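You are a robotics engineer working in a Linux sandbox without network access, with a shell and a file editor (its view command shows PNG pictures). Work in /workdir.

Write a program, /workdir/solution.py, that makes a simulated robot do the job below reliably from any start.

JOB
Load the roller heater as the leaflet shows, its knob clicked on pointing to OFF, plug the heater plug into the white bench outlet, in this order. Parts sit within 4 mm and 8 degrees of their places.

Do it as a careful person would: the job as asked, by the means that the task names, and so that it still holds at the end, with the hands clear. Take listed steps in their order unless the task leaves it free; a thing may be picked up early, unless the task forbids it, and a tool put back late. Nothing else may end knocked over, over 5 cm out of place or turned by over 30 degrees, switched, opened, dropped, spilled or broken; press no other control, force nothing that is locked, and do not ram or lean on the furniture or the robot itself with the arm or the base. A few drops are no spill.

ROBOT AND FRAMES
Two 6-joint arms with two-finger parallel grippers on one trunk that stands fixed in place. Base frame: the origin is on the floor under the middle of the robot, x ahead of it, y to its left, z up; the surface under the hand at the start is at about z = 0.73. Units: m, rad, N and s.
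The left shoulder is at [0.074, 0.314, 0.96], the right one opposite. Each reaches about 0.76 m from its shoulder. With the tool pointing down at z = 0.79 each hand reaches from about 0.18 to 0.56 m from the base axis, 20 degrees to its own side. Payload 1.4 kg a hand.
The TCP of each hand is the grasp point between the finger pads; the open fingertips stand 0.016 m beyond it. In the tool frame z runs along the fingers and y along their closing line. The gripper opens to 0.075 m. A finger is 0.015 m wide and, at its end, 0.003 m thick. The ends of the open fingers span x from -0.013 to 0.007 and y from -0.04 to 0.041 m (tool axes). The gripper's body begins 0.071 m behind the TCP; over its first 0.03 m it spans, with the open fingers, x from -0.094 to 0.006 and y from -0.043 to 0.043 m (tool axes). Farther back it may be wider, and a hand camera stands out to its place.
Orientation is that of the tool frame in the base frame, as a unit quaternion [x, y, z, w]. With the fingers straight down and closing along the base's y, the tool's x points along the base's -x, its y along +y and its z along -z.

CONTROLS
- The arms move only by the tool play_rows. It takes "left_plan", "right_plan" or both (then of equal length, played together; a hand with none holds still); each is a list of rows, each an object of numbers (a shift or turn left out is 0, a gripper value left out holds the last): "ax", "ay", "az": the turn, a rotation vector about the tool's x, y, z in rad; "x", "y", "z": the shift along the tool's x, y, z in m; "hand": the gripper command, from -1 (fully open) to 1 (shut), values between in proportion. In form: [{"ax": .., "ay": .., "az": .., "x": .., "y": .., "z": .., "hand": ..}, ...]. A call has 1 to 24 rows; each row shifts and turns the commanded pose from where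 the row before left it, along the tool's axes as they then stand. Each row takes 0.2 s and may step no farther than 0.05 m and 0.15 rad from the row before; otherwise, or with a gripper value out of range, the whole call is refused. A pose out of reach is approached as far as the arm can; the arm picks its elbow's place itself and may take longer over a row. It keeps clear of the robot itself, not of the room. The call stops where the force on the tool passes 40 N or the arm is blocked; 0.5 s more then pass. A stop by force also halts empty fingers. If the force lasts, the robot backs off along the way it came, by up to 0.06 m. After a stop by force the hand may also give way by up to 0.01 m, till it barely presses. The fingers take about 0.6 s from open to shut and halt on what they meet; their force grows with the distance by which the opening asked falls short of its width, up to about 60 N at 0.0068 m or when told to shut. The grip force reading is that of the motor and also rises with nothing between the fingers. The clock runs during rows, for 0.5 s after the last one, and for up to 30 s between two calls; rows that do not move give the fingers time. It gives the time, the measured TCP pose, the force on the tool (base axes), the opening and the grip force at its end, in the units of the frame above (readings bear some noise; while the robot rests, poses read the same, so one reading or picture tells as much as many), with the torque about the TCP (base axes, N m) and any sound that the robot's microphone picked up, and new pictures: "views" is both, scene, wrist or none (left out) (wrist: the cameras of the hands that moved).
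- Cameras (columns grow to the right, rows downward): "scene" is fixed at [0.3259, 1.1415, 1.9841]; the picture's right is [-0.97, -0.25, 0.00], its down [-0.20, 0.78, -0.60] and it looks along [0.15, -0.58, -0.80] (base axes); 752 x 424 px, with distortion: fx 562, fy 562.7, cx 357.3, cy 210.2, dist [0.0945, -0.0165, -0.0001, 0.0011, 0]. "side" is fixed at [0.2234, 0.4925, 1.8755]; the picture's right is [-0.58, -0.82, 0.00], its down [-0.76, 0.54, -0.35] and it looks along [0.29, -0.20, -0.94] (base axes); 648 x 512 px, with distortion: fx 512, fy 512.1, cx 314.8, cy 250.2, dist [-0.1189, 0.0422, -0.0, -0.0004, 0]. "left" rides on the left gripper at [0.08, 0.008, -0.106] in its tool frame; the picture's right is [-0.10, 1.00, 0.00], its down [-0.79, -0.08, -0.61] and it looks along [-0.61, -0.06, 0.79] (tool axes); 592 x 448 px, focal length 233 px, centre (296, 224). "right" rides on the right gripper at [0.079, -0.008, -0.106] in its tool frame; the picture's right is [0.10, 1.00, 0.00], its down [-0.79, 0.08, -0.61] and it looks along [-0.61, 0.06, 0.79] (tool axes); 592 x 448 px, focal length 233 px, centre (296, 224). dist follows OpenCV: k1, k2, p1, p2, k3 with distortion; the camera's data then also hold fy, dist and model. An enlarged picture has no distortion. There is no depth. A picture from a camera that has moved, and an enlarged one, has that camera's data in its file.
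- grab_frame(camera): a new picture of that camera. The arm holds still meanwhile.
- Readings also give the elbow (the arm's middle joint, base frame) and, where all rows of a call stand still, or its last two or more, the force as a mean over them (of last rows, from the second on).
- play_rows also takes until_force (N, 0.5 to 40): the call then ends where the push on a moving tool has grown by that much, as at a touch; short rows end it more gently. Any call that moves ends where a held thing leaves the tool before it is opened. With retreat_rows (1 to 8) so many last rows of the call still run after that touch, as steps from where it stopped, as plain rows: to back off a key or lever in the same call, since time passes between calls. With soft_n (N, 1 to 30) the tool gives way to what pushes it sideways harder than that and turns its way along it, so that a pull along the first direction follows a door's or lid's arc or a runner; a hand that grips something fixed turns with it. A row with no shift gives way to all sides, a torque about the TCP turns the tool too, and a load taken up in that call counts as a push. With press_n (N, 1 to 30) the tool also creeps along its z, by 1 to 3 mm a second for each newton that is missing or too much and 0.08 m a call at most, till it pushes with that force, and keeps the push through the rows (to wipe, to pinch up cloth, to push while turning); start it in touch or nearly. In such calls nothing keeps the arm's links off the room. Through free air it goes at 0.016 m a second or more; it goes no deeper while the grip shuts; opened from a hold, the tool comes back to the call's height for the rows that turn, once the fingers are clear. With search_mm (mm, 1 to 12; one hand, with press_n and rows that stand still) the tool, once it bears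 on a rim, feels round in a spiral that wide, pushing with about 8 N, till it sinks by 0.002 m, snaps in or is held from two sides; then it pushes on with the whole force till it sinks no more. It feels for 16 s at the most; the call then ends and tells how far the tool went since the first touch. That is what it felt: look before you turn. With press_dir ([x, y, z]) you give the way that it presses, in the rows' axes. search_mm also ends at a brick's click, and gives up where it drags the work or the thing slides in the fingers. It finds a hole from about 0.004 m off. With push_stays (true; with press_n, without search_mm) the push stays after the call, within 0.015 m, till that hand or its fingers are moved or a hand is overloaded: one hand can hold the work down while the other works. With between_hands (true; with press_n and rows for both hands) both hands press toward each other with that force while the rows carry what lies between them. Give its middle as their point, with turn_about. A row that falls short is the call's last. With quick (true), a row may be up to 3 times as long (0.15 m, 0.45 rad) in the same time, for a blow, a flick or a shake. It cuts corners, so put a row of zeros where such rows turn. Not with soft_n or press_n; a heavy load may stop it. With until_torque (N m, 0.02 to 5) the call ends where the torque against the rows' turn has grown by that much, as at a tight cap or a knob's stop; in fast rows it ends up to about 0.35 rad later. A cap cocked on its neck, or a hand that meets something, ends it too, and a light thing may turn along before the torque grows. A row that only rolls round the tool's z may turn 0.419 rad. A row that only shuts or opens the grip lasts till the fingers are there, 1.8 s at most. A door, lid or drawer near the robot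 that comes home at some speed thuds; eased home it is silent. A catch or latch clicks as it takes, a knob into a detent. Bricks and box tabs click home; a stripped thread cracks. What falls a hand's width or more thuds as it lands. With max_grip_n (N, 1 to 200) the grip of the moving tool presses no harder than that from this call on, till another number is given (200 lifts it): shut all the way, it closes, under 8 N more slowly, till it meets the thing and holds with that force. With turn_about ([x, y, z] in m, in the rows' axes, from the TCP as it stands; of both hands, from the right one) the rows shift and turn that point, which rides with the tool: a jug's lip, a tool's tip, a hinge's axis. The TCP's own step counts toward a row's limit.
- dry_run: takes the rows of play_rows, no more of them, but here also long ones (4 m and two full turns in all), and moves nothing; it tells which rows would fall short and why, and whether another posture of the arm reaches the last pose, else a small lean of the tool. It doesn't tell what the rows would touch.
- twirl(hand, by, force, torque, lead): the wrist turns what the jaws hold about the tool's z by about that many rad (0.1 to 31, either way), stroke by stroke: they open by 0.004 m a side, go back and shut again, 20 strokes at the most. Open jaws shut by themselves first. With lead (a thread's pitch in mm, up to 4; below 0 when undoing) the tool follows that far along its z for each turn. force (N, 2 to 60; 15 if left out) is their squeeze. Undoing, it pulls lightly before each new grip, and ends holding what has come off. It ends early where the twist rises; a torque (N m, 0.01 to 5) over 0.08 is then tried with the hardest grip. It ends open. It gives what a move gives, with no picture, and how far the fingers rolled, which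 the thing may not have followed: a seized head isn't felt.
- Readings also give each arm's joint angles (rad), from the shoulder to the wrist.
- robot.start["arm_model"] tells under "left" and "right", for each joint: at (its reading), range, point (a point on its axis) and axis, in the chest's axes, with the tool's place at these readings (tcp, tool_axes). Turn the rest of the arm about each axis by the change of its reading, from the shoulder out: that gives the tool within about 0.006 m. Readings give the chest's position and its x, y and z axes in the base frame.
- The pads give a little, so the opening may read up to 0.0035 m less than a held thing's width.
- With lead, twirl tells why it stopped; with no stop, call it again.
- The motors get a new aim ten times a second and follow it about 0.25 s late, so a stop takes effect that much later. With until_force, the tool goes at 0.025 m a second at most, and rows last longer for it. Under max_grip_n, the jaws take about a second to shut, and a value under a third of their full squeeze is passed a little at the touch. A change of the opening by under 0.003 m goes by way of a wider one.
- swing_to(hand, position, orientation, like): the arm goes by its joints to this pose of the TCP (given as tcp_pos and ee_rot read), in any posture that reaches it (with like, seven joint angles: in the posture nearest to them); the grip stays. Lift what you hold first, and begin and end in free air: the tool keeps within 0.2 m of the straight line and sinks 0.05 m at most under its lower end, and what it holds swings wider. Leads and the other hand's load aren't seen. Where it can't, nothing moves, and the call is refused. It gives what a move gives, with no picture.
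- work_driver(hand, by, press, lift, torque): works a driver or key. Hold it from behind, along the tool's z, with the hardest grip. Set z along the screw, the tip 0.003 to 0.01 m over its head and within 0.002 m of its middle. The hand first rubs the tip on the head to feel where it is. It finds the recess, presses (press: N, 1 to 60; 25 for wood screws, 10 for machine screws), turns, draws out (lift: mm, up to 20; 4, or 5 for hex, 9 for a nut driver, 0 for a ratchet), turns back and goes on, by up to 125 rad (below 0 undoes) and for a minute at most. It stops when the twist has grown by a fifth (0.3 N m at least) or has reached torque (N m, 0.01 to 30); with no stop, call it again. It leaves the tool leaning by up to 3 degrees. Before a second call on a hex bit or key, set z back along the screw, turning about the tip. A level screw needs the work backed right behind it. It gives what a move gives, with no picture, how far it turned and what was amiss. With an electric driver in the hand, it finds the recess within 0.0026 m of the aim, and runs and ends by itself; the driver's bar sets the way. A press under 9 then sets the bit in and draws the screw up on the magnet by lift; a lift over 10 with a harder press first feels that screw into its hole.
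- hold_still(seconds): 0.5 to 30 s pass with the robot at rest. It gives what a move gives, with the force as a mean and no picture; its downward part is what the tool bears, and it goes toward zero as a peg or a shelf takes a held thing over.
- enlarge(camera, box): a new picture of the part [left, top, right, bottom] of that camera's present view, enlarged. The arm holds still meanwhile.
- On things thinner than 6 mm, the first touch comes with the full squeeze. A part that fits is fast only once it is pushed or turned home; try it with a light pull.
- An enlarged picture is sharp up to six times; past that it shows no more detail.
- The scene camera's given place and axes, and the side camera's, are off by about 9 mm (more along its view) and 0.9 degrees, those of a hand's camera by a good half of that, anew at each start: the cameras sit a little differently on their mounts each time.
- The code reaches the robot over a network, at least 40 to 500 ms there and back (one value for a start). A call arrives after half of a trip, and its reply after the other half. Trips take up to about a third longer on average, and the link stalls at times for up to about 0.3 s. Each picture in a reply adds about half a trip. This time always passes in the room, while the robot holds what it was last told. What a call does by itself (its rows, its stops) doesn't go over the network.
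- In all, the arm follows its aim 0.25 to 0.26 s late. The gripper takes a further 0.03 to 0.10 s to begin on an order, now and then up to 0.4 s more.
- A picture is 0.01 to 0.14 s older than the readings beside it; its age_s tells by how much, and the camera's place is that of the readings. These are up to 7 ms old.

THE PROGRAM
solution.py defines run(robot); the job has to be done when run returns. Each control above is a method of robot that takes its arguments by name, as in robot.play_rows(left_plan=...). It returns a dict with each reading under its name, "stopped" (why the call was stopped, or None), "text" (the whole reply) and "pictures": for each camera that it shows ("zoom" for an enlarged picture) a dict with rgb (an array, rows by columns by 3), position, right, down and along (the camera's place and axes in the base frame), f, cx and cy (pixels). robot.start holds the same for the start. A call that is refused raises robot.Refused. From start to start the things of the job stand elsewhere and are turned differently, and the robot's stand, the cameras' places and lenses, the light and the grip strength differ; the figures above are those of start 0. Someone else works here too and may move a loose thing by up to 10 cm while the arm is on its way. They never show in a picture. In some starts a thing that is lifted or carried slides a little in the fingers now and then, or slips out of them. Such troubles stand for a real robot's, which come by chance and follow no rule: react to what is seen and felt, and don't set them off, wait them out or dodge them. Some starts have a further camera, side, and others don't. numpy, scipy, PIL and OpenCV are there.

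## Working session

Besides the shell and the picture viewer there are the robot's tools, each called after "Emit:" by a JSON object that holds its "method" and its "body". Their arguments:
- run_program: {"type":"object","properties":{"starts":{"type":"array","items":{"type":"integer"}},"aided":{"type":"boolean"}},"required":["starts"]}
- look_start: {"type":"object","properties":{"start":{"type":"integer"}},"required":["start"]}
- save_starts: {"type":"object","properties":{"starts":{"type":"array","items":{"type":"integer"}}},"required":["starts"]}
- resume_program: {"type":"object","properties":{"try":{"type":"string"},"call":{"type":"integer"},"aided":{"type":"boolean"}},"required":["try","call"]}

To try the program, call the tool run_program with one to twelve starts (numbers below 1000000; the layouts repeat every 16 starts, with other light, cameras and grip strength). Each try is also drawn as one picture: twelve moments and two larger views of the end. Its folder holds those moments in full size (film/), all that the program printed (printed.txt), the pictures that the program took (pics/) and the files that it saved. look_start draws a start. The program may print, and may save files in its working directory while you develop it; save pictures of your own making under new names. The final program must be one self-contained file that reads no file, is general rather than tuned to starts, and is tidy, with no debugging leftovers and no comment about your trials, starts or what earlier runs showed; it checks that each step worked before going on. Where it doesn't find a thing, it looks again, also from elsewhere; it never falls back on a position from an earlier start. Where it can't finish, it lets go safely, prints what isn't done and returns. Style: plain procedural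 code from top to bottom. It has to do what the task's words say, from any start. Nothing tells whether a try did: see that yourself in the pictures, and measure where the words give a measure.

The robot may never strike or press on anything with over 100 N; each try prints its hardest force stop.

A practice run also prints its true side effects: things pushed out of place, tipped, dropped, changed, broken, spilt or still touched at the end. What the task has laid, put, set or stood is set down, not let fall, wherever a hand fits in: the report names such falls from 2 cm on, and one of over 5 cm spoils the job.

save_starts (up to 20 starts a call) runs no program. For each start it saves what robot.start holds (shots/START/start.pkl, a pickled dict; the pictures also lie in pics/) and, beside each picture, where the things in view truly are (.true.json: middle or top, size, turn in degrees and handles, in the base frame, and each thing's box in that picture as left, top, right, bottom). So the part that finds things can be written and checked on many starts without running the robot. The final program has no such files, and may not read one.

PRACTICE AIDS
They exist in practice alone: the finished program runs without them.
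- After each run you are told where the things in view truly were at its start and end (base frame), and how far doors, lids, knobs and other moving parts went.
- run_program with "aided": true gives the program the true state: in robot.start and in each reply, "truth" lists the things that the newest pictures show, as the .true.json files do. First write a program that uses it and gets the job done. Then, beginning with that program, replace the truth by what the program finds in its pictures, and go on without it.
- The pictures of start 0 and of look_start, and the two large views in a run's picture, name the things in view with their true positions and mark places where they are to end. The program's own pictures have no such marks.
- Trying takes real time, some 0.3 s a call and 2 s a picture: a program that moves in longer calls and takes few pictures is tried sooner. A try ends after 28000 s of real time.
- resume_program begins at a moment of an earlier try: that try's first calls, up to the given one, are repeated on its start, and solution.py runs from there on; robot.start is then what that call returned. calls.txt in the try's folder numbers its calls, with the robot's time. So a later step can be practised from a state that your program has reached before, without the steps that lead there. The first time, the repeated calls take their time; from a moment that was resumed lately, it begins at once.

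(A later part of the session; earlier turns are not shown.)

View /workdir/tmp/a.png

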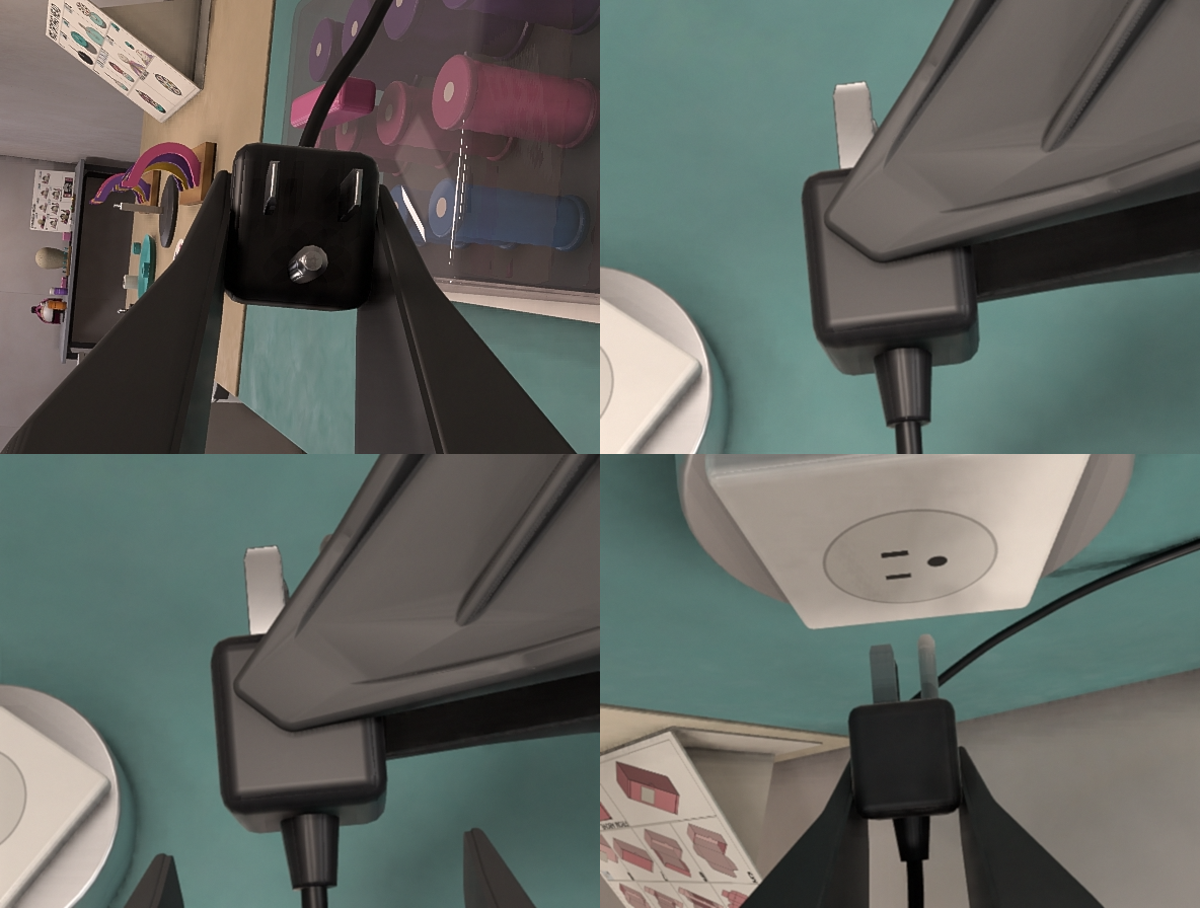

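Emit:
{"method": "run_program", "body": {"starts": [679,669,673]}}

```text
start 679: the program ran to its end; ended at 881 s after 544 calls; force stops 0; side effects: none; picture: runs/056_start679/film.png
truly, at the start (base frame, m): large heated roller middle [0.378, 0.239, 0.761], turned 96.0 degrees; large heated roller middle [0.397, 0.166, 0.761], turned 124.0 degrees; large heated roller middle [0.518, 0.016, 0.761], turned 27.0 degrees; large heated roller middle [0.502, -0.215, 0.761], turned 153.0 degrees; medium heated roller middle [0.378, 0.073, 0.761], turned -1.0 degrees; medium heated roller middle [0.432, 0.043, 0.761], turned -63.0 degrees; medium heated roller middle [0.419, -0.099, 0.761], turned 129.0 degrees; medium heated roller middle [0.441, 0.42, 0.761], turned -33.0 degrees; small heated roller middle [0.423, -0.186, 0.761], turned 52.0 degrees; small heated roller middle [0.484, -0.087, 0.761], turned 170.0 degrees; small heated roller middle [0.465, -0.008, 0.761], turned -65.0 degrees; small heated roller middle [0.424, -0.033, 0.761], turned 118.0 degrees; small heated roller middle [0.384, -0.262, 0.761], turned -89.0 degrees; roller pin pot middle [0.574, 0.446, 0.752], turned -94.0 degrees; clear roller cover middle [0.651, 0.64, 0.779], turned -83.0 degrees; heat knob middle [0.484, 0.378, 0.739], turned -112.0 degrees
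truly, at the end (base frame, m): large heated roller middle [0.628, 0.157, 0.803], turned 95.0 degrees; large heated roller middle [0.638, 0.211, 0.803], turned 123.0 degrees; large heated roller middle [0.648, 0.265, 0.803], turned 15.0 degrees; large heated roller middle [0.659, 0.32, 0.803], turned 161.0 degrees; medium heated roller middle [0.586, 0.221, 0.803], turned 27.0 degrees; medium heated roller middle [0.596, 0.275, 0.803], turned -35.0 degrees; medium heated roller middle [0.605, 0.329, 0.803], turned 177.0 degrees; medium heated roller middle [0.576, 0.167, 0.803], turned -70.0 degrees; small heated roller middle [0.552, 0.299, 0.803], turned 88.0 degrees; small heated roller middle [0.544, 0.256, 0.803], turned -171.0 degrees; small heated roller middle [0.529, 0.172, 0.803], turned -78.0 degrees; small heated roller middle [0.537, 0.214, 0.803], turned 136.0 degrees; small heated roller middle [0.559, 0.341, 0.803], turned -41.0 degrees; roller pin pot middle [0.611, 0.09, 0.774], turned -95.0 degrees; clear roller cover middle [0.595, 0.247, 0.815], turned -101.0 degrees; heat knob middle [0.524, 0.107, 0.775], turned -100.0 degrees
Not in place: plug

start 669: the program ran to its end; ended at 856 s after 513 calls; force stops 0; side effects: none; picture: runs/056_start669/film.png
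truly, at the start (base frame, m): large heated roller middle [0.399, -0.228, 0.761], turned 25.0 degrees; large heated roller middle [0.277, 0.124, 0.761], turned 84.0 degrees; large heated roller middle [0.368, 0.398, 0.761], turned 83.0 degrees; large heated roller middle [0.324, -0.054, 0.761], turned 33.0 degrees; medium heated roller middle [0.346, 0.102, 0.761], turned 68.0 degrees; medium heated roller middle [0.351, 0.01, 0.761], turned -66.0 degrees; medium heated roller middle [0.254, -0.023, 0.761], turned 68.0 degrees; medium heated roller middle [0.318, 0.328, 0.761], turned 161.0 degrees; small heated roller middle [0.44, 0.042, 0.761], turned 75.0 degrees; small heated roller middle [0.397, -0.06, 0.761], turned 16.0 degrees; small heated roller middle [0.318, -0.168, 0.761], turned -160.0 degrees; small heated roller middle [0.295, 0.051, 0.761], turned -148.0 degrees; small heated roller middle [0.523, -0.19, 0.761], turned -30.0 degrees; roller pin pot middle [0.391, 0.48, 0.752], turned -175.0 degrees; clear roller cover middle [0.577, 0.608, 0.779], turned -100.0 degrees; heat knob middle [0.407, 0.743, 0.739], turned -56.0 degrees
truly, at the end (base frame, m): large heated roller middle [0.588, 0.39, 0.803], turned 130.0 degrees; large heated roller middle [0.568, 0.282, 0.803], turned -175.0 degrees; large heated roller middle [0.557, 0.228, 0.803], turned 54.0 degrees; large heated roller middle [0.578, 0.336, 0.803], turned 144.0 degrees; medium heated roller middle [0.515, 0.291, 0.803], turned 89.0 degrees; medium heated roller middle [0.525, 0.345, 0.803], turned -25.0 degrees; medium heated roller middle [0.535, 0.4, 0.803], turned 138.0 degrees; medium heated roller middle [0.505, 0.237, 0.803], turned -168.0 degrees; small heated roller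 middle [0.458, 0.242, 0.803], turned 98.0 degrees; small heated roller middle [0.474, 0.327, 0.803], turned 60.0 degrees; small heated roller middle [0.481, 0.369, 0.803], turned -99.0 degrees; small heated roller middle [0.466, 0.285, 0.803], turned -107.0 degrees; small heated roller middle [0.489, 0.411, 0.803], turned -19.0 degrees; roller pin pot middle [0.541, 0.161, 0.774], turned 165.0 degrees; clear roller cover middle [0.524, 0.317, 0.815], turned -101.0 degrees; heat knob middle [0.453, 0.177, 0.775], turned -99.0 degrees
The heater is loaded and plugged in.

start 673: the program ran to its end; ended at 769 s after 464 calls; force stops 0; side effects: none; picture: runs/056_start673/film.png
truly, at the start (base frame, m): large heated roller middle [0.33, 0.051, 0.761], turned 64.0 degrees; large heated roller middle [0.377, -0.134, 0.761], turned 84.0 degrees; large heated roller middle [0.713, 0.347, 0.761], turned -117.0 degrees; large heated roller middle [0.297, -0.083, 0.761], turned -55.0 degrees; medium heated roller middle [0.513, -0.08, 0.761], turned -48.0 degrees; medium heated roller middle [0.737, 0.131, 0.761], turned 143.0 degrees; medium heated roller middle [0.447, 0.154, 0.761], turned -94.0 degrees; medium heated roller middle [0.389, 0.265, 0.761], turned -14.0 degrees; small heated roller middle [0.367, 0.118, 0.761], turned 38.0 degrees; small heated roller middle [0.517, 0.13, 0.761], turned 170.0 degrees; small heated roller middle [0.441, 0.387, 0.761], turned 1.0 degrees; small heated roller middle [0.494, 0.025, 0.761], turned -97.0 degrees; small heated roller middle [0.356, 0.313, 0.761], turned 96.0 degrees; roller pin pot middle [0.408, 0.491, 0.752], turned -127.0 degrees; clear roller cover middle [0.621, 0.697,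 0.779], turned -93.0 degrees; heat knob middle [0.457, 0.444, 0.739], turned 51.0 degrees
truly, at the end (base frame, m): large heated roller middle [0.639, 0.353, 0.803], turned 88.0 degrees; large heated roller middle [0.659, 0.461, 0.803], turned 134.0 degrees; large heated roller middle [0.628, 0.298, 0.803], turned -119.0 degrees; large heated roller middle [0.648, 0.406, 0.803], turned -11.0 degrees; medium heated roller middle [0.606, 0.47, 0.803], turned -19.0 degrees; medium heated roller middle [0.595, 0.417, 0.803], turned 142.0 degrees; medium heated roller middle [0.585, 0.363, 0.803], turned -85.0 degrees; medium heated roller middle [0.576, 0.308, 0.803], turned 4.0 degrees; small heated roller middle [0.544, 0.398, 0.803], turned 57.0 degrees; small heated roller middle [0.552, 0.44, 0.803], turned 179.0 degrees; small heated roller middle [0.537, 0.355, 0.803], turned -19.0 degrees; small heated roller middle [0.56, 0.483, 0.803], turned -82.0 degrees; small heated roller middle [0.528, 0.313, 0.803], turned 95.0 degrees; roller pin pot middle [0.612, 0.231, 0.774], turned -137.0 degrees; clear roller cover middle [0.665, 0.763, 0.779], turned -92.0 degrees; heat knob middle [0.524, 0.248, 0.775], turned -101.0 degrees
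The large roller slipped out of the left hand.
Not in place: cover, plug
```

View /workdir/tmp/last.png

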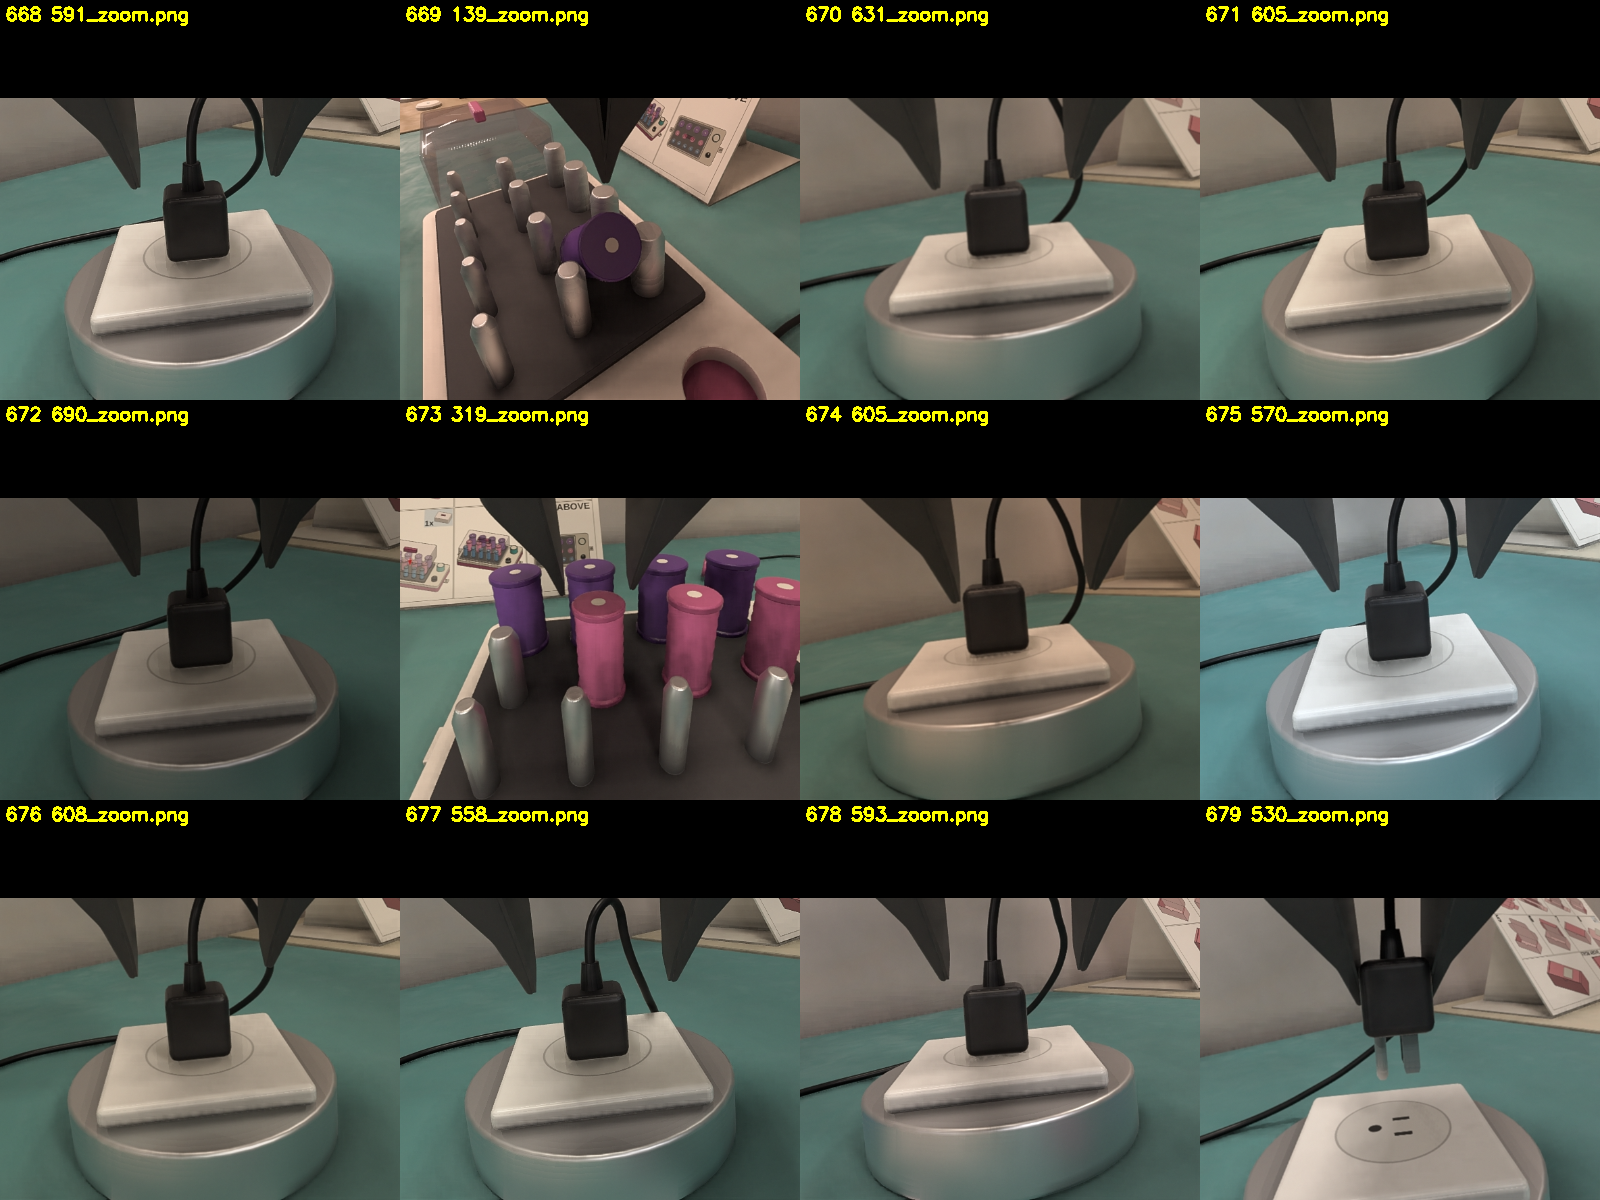

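```bash
cd /workdir; cat lg.sh; grep -n "meeting" runs/056_start679/log.txt | head -2; L=$(grep -n "meeting" runs/056_start679/log.txt | head -1 | cut -d: -f1); tail -n +$((L-8)) runs/056_start679/log.txt | cut -c1-200 | head -150
```

```text
#!/bin/bash
# lg.sh RUN PATTERN
grep -h "${2:-.}" runs/$1*/log.txt | sed 's/^ *[0-9.]* //; s/ c[0-9]* / /; s/  */ /g; s/\[ /[/g' | cut -c1-${3:-170}
313: 703.0 #451 c27 meeting 0.1391 [0.48 0.02 0.95] [ 0.07  0.97 -0.24]
 682.0 #439 c27 lower -0.001 [ 1.54 -0.23  0.17  2.22 -5.49  0.92] [-0.5  0.4 -0.4]
 685.6 #443 c27 heater 0.5 [ 0.2   0.63 -0.13  0.88 -0.46 -0.51]
 685.6 #443 c27 sits 0.8471 [ 0.84 -0.53 -0.11  1.29 -1.07  1.92]
 685.6 #443 c27 approach right plug [ 603.33 -202.13  743.8 ] -0.291 44.9946
 696.3 #447 c27 hover 0.93 [-0.81 -1.92 -1.76]
 700.1 #449 c27 settle right 0 [-0.96 -1.77 -2.58  0.73  8.6   1.85]
 701.7 #450 c27 settle right 1 [ 0.67 -0.34 -1.11  0.37 -2.36 -1.67]
 703.0 #451 c27 grip 25.5 25.6 [ 0.28  0.32  1.24 -0.97 -2.    1.49]
 703.0 #451 c27 meeting 0.1391 [0.48 0.02 0.95] [ 0.07  0.97 -0.24]
 716.0 #456 c27 seek in hand 0.4444
 717.3 #458 c29 load 0.5082 [  0.38   1.39  -1.45 -35.21 114.55 -38.84] 25.5
 726.6 #462 c29 over 0.4727 [ 0.68 -2.71  1.77  2.78  7.39 11.1 ]
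 729.3 #465 c30 over 0.5738 [ 1.29 -2.18  2.62  9.94 17.81 23.03]
 730.8 #466 c30 settle left 0 [ 0.81 -3.05  3.33  6.77  6.92 -0.33]
 732.4 #467 c30 settle left 1 [ 0.44 -0.56  0.79 -3.97 -0.24 -2.62]
 734.1 #468 c30 taken right 27.6 [-0.1 -1.2 -0.1] [-0.5  0.3  0.2]
 759.2 #478 c30 load 0.8 [  0.47  -0.54   0.55   7.09 -18.08  -8.19] 27.4
 759.2 #478 c30 outlet 0.8182 [ 3.3   4.73  0.04 -0.09  1.74  5.26]
 760.5 #479 c30 settle left 0 [ 3.96 -0.28  1.02 -0.81 -3.69  0.55]
 762.0 #480 c30 settle left 1 [ 1.06  1.45 -2.09 -0.19 -2.15 -0.17]
 763.6 #481 c30 settle left 2 [-0.71  1.36 -1.88  1.84  9.73  1.98]
 765.2 #482 c30 settle left 3 [-0.14  0.14 -0.52  0.2   5.65  1.8 ]
 766.5 #483 c30 feel [0. 0.] [ 1.   -0.3  14.55 -2.66 -9.46  0.04] [-0.1  0.2  1.2]
 767.7 #484 c30 pushed 6 [  0.37   1.66   7.78   2.29 -13.71   3.58] [ 3.4 -3.   4.7]
 775.2 #486 c30   text: stopped in row 6 (left hand): the force on the tool changed by as much as was asked; the commanded pose now lies on the row's line, as far along as the tool got
 775.2 #486 c30 resync left stopped in row 6 (left hand): the force on the tool changed by as much as was asked; the commanded pose now lies on the row's line, as far along as the tool got [-0.1  1.6 
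 775.2 #486 c30 pushed 16 [ -0.37  -1.26   6.51  -5.1  -41.6    5.15] [-0.1  1.6  3.4]
 782.2 #488 c30   text: stopped in row 6 (left hand): the force on the tool changed by as much as was asked; the commanded pose now lies on the row's line, as far along as the tool got
 782.2 #488 c30 resync left stopped in row 6 (left hand): the force on the tool changed by as much as was asked; the commanded pose now lies on the row's line, as far along as the tool got [-4.8  3.3 
 782.2 #488 c30 pushed 18 [  0.06  -0.42   5.1   -0.47 -46.68   5.21] [-4.8  3.3  3.1]
 790.2 #490 c30   text: stopped in row 7 (left hand): the force on the tool changed by as much as was asked; the commanded pose now lies on the row's line, as far along as the tool got
 790.2 #490 c30 resync left stopped in row 7 (left hand): the force on the tool changed by as much as was asked; the commanded pose now lies on the row's line, as far along as the tool got [-0.1  1.7 
 790.2 #490 c30 pushed 22 [ -0.48  -2.82   3.43  -1.63 -63.68   2.82] [-0.1  1.7  0.2]
 799.2 #492 c30   text: stopped in row 7 (left hand): the force on the tool changed by as much as was asked; the commanded pose now lies on the row's line, as far along as the tool got
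 799.2 #492 c30 resync left stopped in row 7 (left hand): the force on the tool changed by as much as was asked; the commanded pose now lies on the row's line, as far along as the tool got [-2.1  2.2 
 799.2 #492 c30 pushed 26 [  0.14  -3.74   1.36 -12.72 -86.25   0.76] [-2.1  2.2 -1.4]
 808.7 #494 c30   text: stopped in row 8 (left hand): the arm was blocked; the commanded pose is now the measured one
 808.7 #494 c30 resync left stopped in row 8 (left hand): the arm was blocked; the commanded pose is now the measured one [-3.   2.2 -0.2]
 808.7 #494 c30 pushed 30 [ -0.29  -4.74  -0.29 -25.24 -93.49  -1.13] [-3.   2.2 -0.2]
 811.0 #496 c30 astray left [  0.45  -2.46 -41.28  31.28  -0.02  -2.17] [ 6.2 -4.8 -5.6]
 812.0 #497 c30 astray left [  0.45  -2.46 -41.28  31.28  -0.02  -2.17] [ 7.6 -4.8 -5.6]
 813.1 #498 c30 astray left [  3.82   1.53 -40.73  38.83   8.41   6.84] [ 8.4 -4.8 -3.1]
 814.1 #499 c30 astray left [  3.77   1.54 -40.83  38.83   8.41   6.69] [ 7.5 -6.3 -2.8]
 815.7 #500 c30 astray left [  3.62   2.03 -39.43  42.18   7.03   8.45] [14.9 -9.7 -5.1]
 815.7 #500 c30 renew [  3.62   2.03 -39.43  42.18   7.03   8.45]
 816.5 #501 c30 renewed [  3.3    2.72 -38.83  30.44  -7.81  11.95]
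 817.4 #502 c30 astray left [  2.97   2.57 -40.03  29.48  -5.43  11.86] [12.5 -6.9 -5.9]
 818.6 #503 c30 astray left [  2.8    2.52 -40.23  26.83  -7.23   9.66] [ 9.3 -6.3 -6.1]
 819.7 #504 c30 astray left [  2.8    2.52 -40.13  26.83  -7.23   9.66] [10.1 -7.4 -6.2]
 820.9 #505 c30 astray left [  3.12   2.71 -39.83  30.27  -5.72  10.07] [10.8 -7.4 -5. ]
 821.8 #506 c30 astray left [  3.01   2.78 -40.03  30.27  -5.72  10.02] [10.8 -7.9 -4.7]
 823.0 #507 c30 astray left [  3.2    3.42 -40.23  28.5   -7.92  10.46] [ 7.5 -4.3 -5. ]
 824.0 #508 c30 astray left [  3.28   3.1  -39.93  26.83  -7.21  10.7 ] [10.7 -7.6 -6.7]
 825.1 #509 c30 astray left [  3.36   3.17 -39.63  27.63  -7.48  10.59] [11.2 -7.8 -5.2]
 826.1 #510 c30 astray left [  3.35   3.2  -39.73  26.84  -7.2   11.96] [11.5 -6.9 -5.9]
 827.3 #511 c30 astray left [  3.38   3.26 -39.93  26.84  -7.19  12.6 ] [11.2 -6.6 -5.2]
 828.2 #512 c30 astray left [  3.38   3.26 -39.73  26.84  -7.19  12.6 ] [11.4 -7.4 -5.1]
 829.4 #513 c30 astray left [  3.55   3.46 -39.73  29.48  -5.41  13.45] [10.5 -5.5 -6.8]
 830.4 #514 c30 astray left [  3.55   3.46 -39.73  29.48  -5.41  13.45] [ 8.7 -6.4 -6.4]
 831.6 #515 c30 astray left [  3.72   3.92 -39.53  29.48 -10.24  14.6 ] [10.6 -7.6 -5.5]
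 832.5 #516 c30 astray left [  3.72   3.92 -39.63  29.48 -10.24  14.6 ] [11.2 -7.9 -5.1]
 833.7 #517 c30 astray left [  3.65   3.82 -39.53  31.16  -6.1   14.54] [11.  -7.3 -6. ]
 834.7 #518 c30 astray left [  3.59   3.87 -39.63  31.16  -6.1   14.63] [10.4 -6.6 -5.5]
 835.9 #519 c30 astray left [  3.02   2.72 -38.33  26.49  -7.87   8.42] [ 16.7 -11.9  -7.4]
 835.9 #519 c30 renew [  3.02   2.72 -38.33  26.49  -7.87   8.42]
 836.6 #520 c30 renewed [  2.92   2.55 -39.73  25.95  -6.81   7.77]
 837.6 #521 c30 astray left [  2.92   2.55 -39.73  25.95  -6.81   7.77] [12.1 -7.8 -7. ]
 838.7 #522 c30 astray left [  3.42   3.11 -39.63  30.19  -3.75  12.53] [11.3 -6.6 -5.9]
 839.7 #523 c30 astray left [  3.42   3.11 -39.73  30.19  -3.75  12.53] [10.2 -6.4 -5.7]
 840.9 #524 c30 astray left [  3.06   3.21 -39.63  29.48  -5.44  11.03] [12.4 -6.8 -5.4]
 840.9 #524 c30 tool_for -inf
 840.9 #524 c30 tool_for -inf
 840.9 #524 c30 tool_for -inf
 840.9 #524 c30 tool_for -inf
 840.9 #524 c30 tool_for -inf
 840.9 #524 c30 tool_for -inf
 840.9 #524 c30 tool_for -inf
 840.9 #524 c30 tool_for -inf
 840.9 #524 c30 tool_for -inf
 840.9 #524 c30 tool_for -inf
 840.9 #524 c30 tool_for -inf
 840.9 #524 c30 tool_for -inf
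 840.9 #524 c30 tool_for -inf
 840.9 #524 c30 tool_for -inf
 840.9 #524 c30 tool_for -inf
 840.9 #524 c30 tool_for -inf
 840.9 #524 c30 tool_for -inf
 840.9 #524 c30 tool_for -inf
 840.9 #524 c30 tool_for -inf
 840.9 #524 c30 tool_for -inf
 840.9 #524 c30 tool_for -inf
 840.9 #524 c30 tool_for -inf
 840.9 #524 c30 tool_for -inf
 840.9 #524 c30 tool_for -inf
 840.9 #524 c30 tool_for -inf
 840.9 #524 c30 tool_for -inf
 840.9 #524 c30 tool_for -inf
 840.9 #524 c30 tool_for -inf
 840.9 #524 c30 tool_for -inf
 840.9 #524 c30 tool_for -inf
 840.9 #524 c30 tool_for -inf
 840.9 #524 c30 tool_for -inf
 840.9 #524 c30 tool_for -inf
 840.9 #524 c30 tool_for -inf
 840.9 #524 c30 tool_for -inf
 840.9 #524 c30 tool_for -inf
 840.9 #524 c30 tool_for -inf
 840.9 #524 c30 tool_for -inf
 840.9 #524 c30 tool_for -inf
 840.9 #524 c30 tool_for -inf
 840.9 #524 c30 tool_for -inf
 840.9 #524 c30 tool_for -inf
 840.9 #524 c30 tool_for -inf
 840.9 #524 c30 tool_for -inf
 840.9 #524 c30 tool_for -inf
 840.9 #524 c30 tool_for -inf
 840.9 #524 c30 tool_for -inf
 840.9 #524 c30 tool_for -inf
 840.9 #524 c30 tool_for -inf
 840.9 #524 c30 tool_for -inf
 840.9 #524 c30 tool_for -inf
 840.9 #524 c30 tool_for -inf
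 840.9 #524 c30 tool_for -inf
 840.9 #524 c30 tool_for -inf
 840.9 #524 c30 tool_for -inf
 840.9 #524 c30 tool_for -inf
 840.9 #524 c30 tool_for -inf
 840.9 #524 c30 tool_for -inf
 840.9 #524 c30 tool_for -inf
 840.9 #524 c30 tool_for -inf
 840.9 #524 c30 tool_for -inf
 840.9 #524 c30 tool_for -inf
 840.9 #524 c30 tool_for -inf
 840.9 #524 c30 tool_for -inf
 840.9 #524 c30 tool_for -inf
 840.9 #524 c30 tool_for -inf
 840.9 #524 c30 tool_for -inf
 840.9 #524 c30 tool_for -inf
 840.9 #524 c30 tool_for -inf
 840.9 #524 c30 tool_for -inf
 840.9 #524 c30 tool_for -inf
 840.9 #524 c30 tool_for -inf
 840.9 #524 c30 tool_for -inf
 840.9 #524 c30 tool_for -inf
 840.9 #524 c30 tool_for -inf
 840.9 #524 c30 tool_for -inf
 840.9 #524 c30 tool_for -inf
 840.9 #524 c30 tool_for -inf
 840.9 #524 c30 tool_for -inf
 840.9 #524 c30 tool_for -inf
```

```bash
cd /workdir; tail -60 runs/056_start673/log.txt | cut -c1-200
```

```text
 742.1 #448 c36 load 0.7742 [-0.74 -0.1   0.85 -4.47 43.3   4.99] 38.6
 742.1 #448 c36 heater 0.7755 [0.36 0.31 0.39 0.4  1.27 0.74]
 743.8 #449 c36 settle left 0 [ 1.82 -2.31 -1.99  2.76  2.74 -4.8 ]
 745.4 #450 c36 settle left 1 [ 0.21 -0.81 -0.77  0.1   2.31 -3.78]
 747.0 #451 c36 settle left 2 [-0.15 -0.59 -0.37  0.33  0.49 -3.39]
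 748.4 #452 c36 lower 0.001 [ 1.62  0.6   1.73  0.63 -0.53  5.3 ] [ 3.  -0.7 -0.2]
 749.4 #453 c36 lower -0.001 [ 1.61 -0.3   0.25 -0.11 -2.44  3.78] [-0.8  0.4  0.9]
 753.0 #457 c36 heater 0.6829 [-0.08  0.01  0.8  -0.04  0.87  0.15]
 753.0 #457 c36 sits 0.6571 [ 0.86 -0.39  0.3   1.24  1.38 -0.01]
 753.0 #457 c36 load_part cover -5.3121
 753.0 #457 c36 relay -5.4477 left (array([0.51, 0.66, 0.73]), array([-0., -0.,  1.]))
 753.0 #457 c37 approach left cover [623.77 688.13 730.  ] -5.3121 63.8982
 760.2 #460 c37 hover 0.241 [-1.71 -1.26 -1.28]
 760.2 #460 c37 search ['cover'] left (np.float64(0.6239162604706724), np.float64(0.6879684670455795), 0.76) 0
 765.1 #463 c37 load_part cover -inf
 765.1 #463 c37 relay -inf None None
 765.1 #463 c37 approach left cover [667.64 751.81 730.  ] -inf 180.0
 765.1 #463 c37 load_part cover -inf
 765.1 #463 c37 relay -inf None None
 765.1 #463 c37 approach left cover [667.64 751.81 730.  ] -inf 180.0
 765.1 #463 c37 load_part cover -inf
 765.1 #463 c37 relay -inf None None
 765.1 #463 c37 approach left cover [667.64 751.81 730.  ] -inf 180.0
 765.1 #463 c37 load_part cover -inf
 765.1 #463 c37 relay -inf None None
 765.1 #463 c37 approach left cover [667.64 751.81 730.  ] -inf 180.0
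 765.1 #463 c37 load_part cover -inf
 765.1 #463 c37 relay -inf None None
 765.1 #463 c37 approach left cover [667.64 751.81 730.  ] -inf 180.0
 765.1 #463 c37 load_part cover -inf
 765.1 #463 c37 relay -inf None None
 765.1 #463 c37 approach left cover [667.64 751.81 730.  ] -inf 180.0
 765.1 #463 c37 load_part cover -inf
 765.1 #463 c37 relay -inf None None
 765.1 #463 c37 approach left cover [667.64 751.81 730.  ] -inf 180.0
 765.1 #463 c37 load_part cover -inf
 765.1 #463 c37 relay -inf None None
 765.1 #463 c37 approach left cover [667.64 751.81 730.  ] -inf 180.0
 765.1 #463 c37 load_part cover -inf
 765.1 #463 c37 relay -inf None None
 765.1 #463 c37 approach left cover [667.64 751.81 730.  ] -inf 180.0
 765.1 #463 c37 load_part cover -inf
 765.1 #463 c37 relay -inf None None
 765.1 #463 c37 approach left cover [667.64 751.81 730.  ] -inf 180.0
 765.1 #463 c37 load_part cover -inf
 765.1 #463 c38 relay -inf None None
 765.1 #463 c38 approach left cover [667.64 751.81 730.  ] -inf 180.0
 765.1 #463 c38 load_part cover -inf
 765.1 #463 c38 relay -inf None None
 765.1 #463 c38 approach left cover [667.64 751.81 730.  ] -inf 180.0
 765.1 #463 c38 load_part cover -inf
 765.1 #463 c38 relay -inf None None
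 765.1 #463 c38 approach left cover [667.64 751.81 730.  ] -inf 180.0
 765.1 #463 c38 load_part cover -inf
 765.1 #463 c38 relay -inf None None
 765.1 #463 c38 approach left cover [667.64 751.81 730.  ] -inf 180.0
 765.1 #463 c38 load_part cover -inf
 765.1 #463 c38 relay -inf None None
 765.1 #463 c38 approach left cover [667.64 751.81 730.  ] -inf 180.0
 769.0 #464 c38 end
```

```bash
cd /workdir; grep -v "tool_for -inf" runs/056_start679/log.txt | tail -32 | cut -c1-200; ls runs/056_start679/*.pkl | tail -22; ls runs/056_start679/pics | tail -12; for r in runs/04[0-8]* runs/056_start669; do [ -f $r/log.txt ] && echo $r $(grep "pushed" $r/log.txt | tail -3 | sed 's/.*pushed//; s/  */ /g' | cut -d']' -f1 | tr '\n' '|'); done | tail -50
```

```text
 829.4 #513 c30 astray left [  3.55   3.46 -39.73  29.48  -5.41  13.45] [10.5 -5.5 -6.8]
 830.4 #514 c30 astray left [  3.55   3.46 -39.73  29.48  -5.41  13.45] [ 8.7 -6.4 -6.4]
 831.6 #515 c30 astray left [  3.72   3.92 -39.53  29.48 -10.24  14.6 ] [10.6 -7.6 -5.5]
 832.5 #516 c30 astray left [  3.72   3.92 -39.63  29.48 -10.24  14.6 ] [11.2 -7.9 -5.1]
 833.7 #517 c30 astray left [  3.65   3.82 -39.53  31.16  -6.1   14.54] [11.  -7.3 -6. ]
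 834.7 #518 c30 astray left [  3.59   3.87 -39.63  31.16  -6.1   14.63] [10.4 -6.6 -5.5]
 835.9 #519 c30 astray left [  3.02   2.72 -38.33  26.49  -7.87   8.42] [ 16.7 -11.9  -7.4]
 835.9 #519 c30 renew [  3.02   2.72 -38.33  26.49  -7.87   8.42]
 836.6 #520 c30 renewed [  2.92   2.55 -39.73  25.95  -6.81   7.77]
 837.6 #521 c30 astray left [  2.92   2.55 -39.73  25.95  -6.81   7.77] [12.1 -7.8 -7. ]
 838.7 #522 c30 astray left [  3.42   3.11 -39.63  30.19  -3.75  12.53] [11.3 -6.6 -5.9]
 839.7 #523 c30 astray left [  3.42   3.11 -39.73  30.19  -3.75  12.53] [10.2 -6.4 -5.7]
 840.9 #524 c30 astray left [  3.06   3.21 -39.63  29.48  -5.44  11.03] [12.4 -6.8 -5.4]
 840.9 #524 c31 tool_for -3.0053
 840.9 #524 c31 tool_for -3.0053
 855.4 #527 c31 renew [  4.68  -1.29   5.29   0.34 -26.43 -10.68]
 856.1 #528 c31 renewed [  4.88  -1.1    5.39  -0.65 -23.01  -7.91]
 857.2 #530 c31 load 0.8136 [ -0.5    0.87   0.62 -13.01 -25.94  10.21] 27.4
 857.2 #530 c31 tool_for -3.8376
 860.5 #532 c31 astray left [  18.77   -2.2    19.53   -8.88 -107.36  -26.28] [ 2.4 -2.4  3.1]
 860.5 #532 c31 settle left 0 [-17.2    2.48 -19.79   9.2  105.96  27.35]
 860.5 #532 c31 tool_for -2.3267
 860.5 #532 c31 tool_for -2.3267
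 865.0 #533 c31 renew [ 0.86  2.3  -0.64  0.47 -3.05  9.62]
 865.8 #534 c31 renewed [ 0.86  2.1  -0.84  0.47 -3.05  9.62]
 867.0 #536 c31 load 0.8214 [ -0.18  -0.11   0.15  -1.14 -12.21  -1.13] 27.3
 867.0 #536 c31 tool_for -2.9051
 870.2 #538 c31 settle left 0 [-2.06  0.49 -7.29  8.47  9.75 -6.59]
 871.5 #539 c31 settle left 1 [-1.51  0.78 -3.78  8.97 11.27 -2.57]
 873.1 #540 c31 settle left 2 [-0.64  1.29 -2.27  7.22  6.43 -3.71]
 874.5 #541 c31 set down [  1.72  -2.21   7.66 -17.18  -5.18   0.76] [-1.3 -0.8  6.1]
 881.0 #544 c31 end
runs/056_start679/d0462_over.pkl
runs/056_start679/d0465_over.pkl
runs/056_start679/d0472_state.pkl
runs/056_start679/d0478_load.pkl
runs/056_start679/d0478_outlet.pkl
runs/056_start679/d0482_aim.pkl
runs/056_start679/d0496_state.pkl
runs/056_start679/d0498_state.pkl
runs/056_start679/d0501_state.pkl
runs/056_start679/d0503_state.pkl
runs/056_start679/d0505_state.pkl
runs/056_start679/d0507_state.pkl
runs/056_start679/d0509_state.pkl
runs/056_start679/d0511_state.pkl
runs/056_start679/d0513_state.pkl
runs/056_start679/d0515_state.pkl
runs/056_start679/d0517_state.pkl
runs/056_start679/d0520_state.pkl
runs/056_start679/d0522_state.pkl
runs/056_start679/d0524_state.pkl
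runs/056_start679/d0530_load.pkl
runs/056_start679/d0536_load.pkl
508_right.json
508_right.png
512_zoom.json
512_zoom.png
515_zoom.json
515_zoom.png
529_zoom.json
529_zoom.png
583_left.json
583_left.png
589_left.json
589_left.png
runs/040_start402 7 [-0.08 0.37 -1.97 0.67 1.25 -4.74| 6 [ 1.39 -0.65 9.01 -2.71 -29.64 -6.56| 16 [ 2.96 0.23 -1.26 -3.58 -34.14 -5.37|
runs/040_start412 30 [ -1.73 -1.43 3.88 11.83 -72.12 1.53| 6 [ 0.38 0.46 7.21 0.7 -3.7 2.54| 16 [ 0.62 -0.79 -1.5 4.85 -10.35 2.49|
runs/040_start414 7 [-0.46 -0.03 -1.47 0.57 2.64 -2.15| 6 [ 0.39 0.73 8.26 1.1 -2.66 -7.3 | 16 [ 1.83 -0.4 -0.62 -4.36 -12.84 -10.81|
runs/040_start416 7 [-0.92 -0.69 -0.88 4.5 0.41 -7.98| 6 [ 0.27 2.2 10.22 8.92 2.3 2.35| 16 [ 0.49 -0.73 -1.47 -1.07 -1.89 0.89|
runs/040_start425 7 [ 0.32 0.89 -2.39 10.07 -3.57 -1.32| 6 [ 0.62 0.78 7. 4.24 0.91 -4.12| 16 [ 2.02 0.02 -0.8 7.41 3.58 -2.32|
runs/040_start426 7 [ 1.02 -0.12 -1.37 3.34 11.35 -2.93| 6 [0.42 0.84 8.71 7.53 1.48 4.41| 16 [ 1.01 -1.34 -0.87 20.5 -11.21 -0.05|
runs/040_start429 7 [ 0.62 0.39 -1.63 10.79 -1.11 -1.83| 6 [ 0.38 0.4 7.85 10.6 1.96 -0.59| 16 [ 1.06 -1.31 -1.66 20.24 -0.68 -4.4 |
runs/040_start431 16 [ 0.86 0.18 3.95 -4.89 -12.05 -1.8 | 18 [ 0.75 0.61 3.31 -5.5 -18.55 -1.49| 22 [ 1.04 0.26 -1.01 -5.38 -30.14 -0.42|
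runs/043_start512
runs/043_start522
runs/044_start512 7 [-0.3 -1.05 -1.51 0.84 3.97 -4.57| 6 [-0.07 0.79 7.69 3.82 0.03 1.36| 16 [ 1.23 -0.68 -1.41 -1.62 2.8 1.88|
runs/044_start515 18 [ 0.53 -0.41 3.68 8.94 -22.32 -5.48| 22 [ 0.42 -0.98 1.33 16.99 -21.65 -8.35| 26 [ -0.07 -1.85 -1.08 14.94 -23.62 -10.36|
runs/044_start519 16 [ 1.01 -1.62 5.95 7.11 -29.69 2.63| 18 [ 1.01 -2.42 5.43 9.37 -33.62 -0.19| 22 [ 1.08 -2.71 -0.5 -0.74 -46.87 -0.96|
runs/044_start522
runs/045_start513
runs/045_start514
runs/045_start515
runs/045_start517
runs/045_start519
runs/045_start520 6 [-0. 0.38 7.5 -0.4 -4.34 -5.19| 16 [ 0.34 -1.46 2.74 2.22 -17.75 -5.15| 18 [ -0. -1.73 -0.9 4.76 -23.62 -5.84|
runs/048_start512
runs/048_start514
runs/048_start515
runs/048_start518
runs/048_start519
runs/048_start521
runs/048_start523
runs/048_start524
runs/056_start669 7 [ 0.1 -0.83 -1.41 5.22 -0.7 -0.02| 6 [0.43 0.15 8.31 9.27 1.86 4.03| 16 [ 1.08 -1.86 -1.06 18.39 6.23 -2.85|
```

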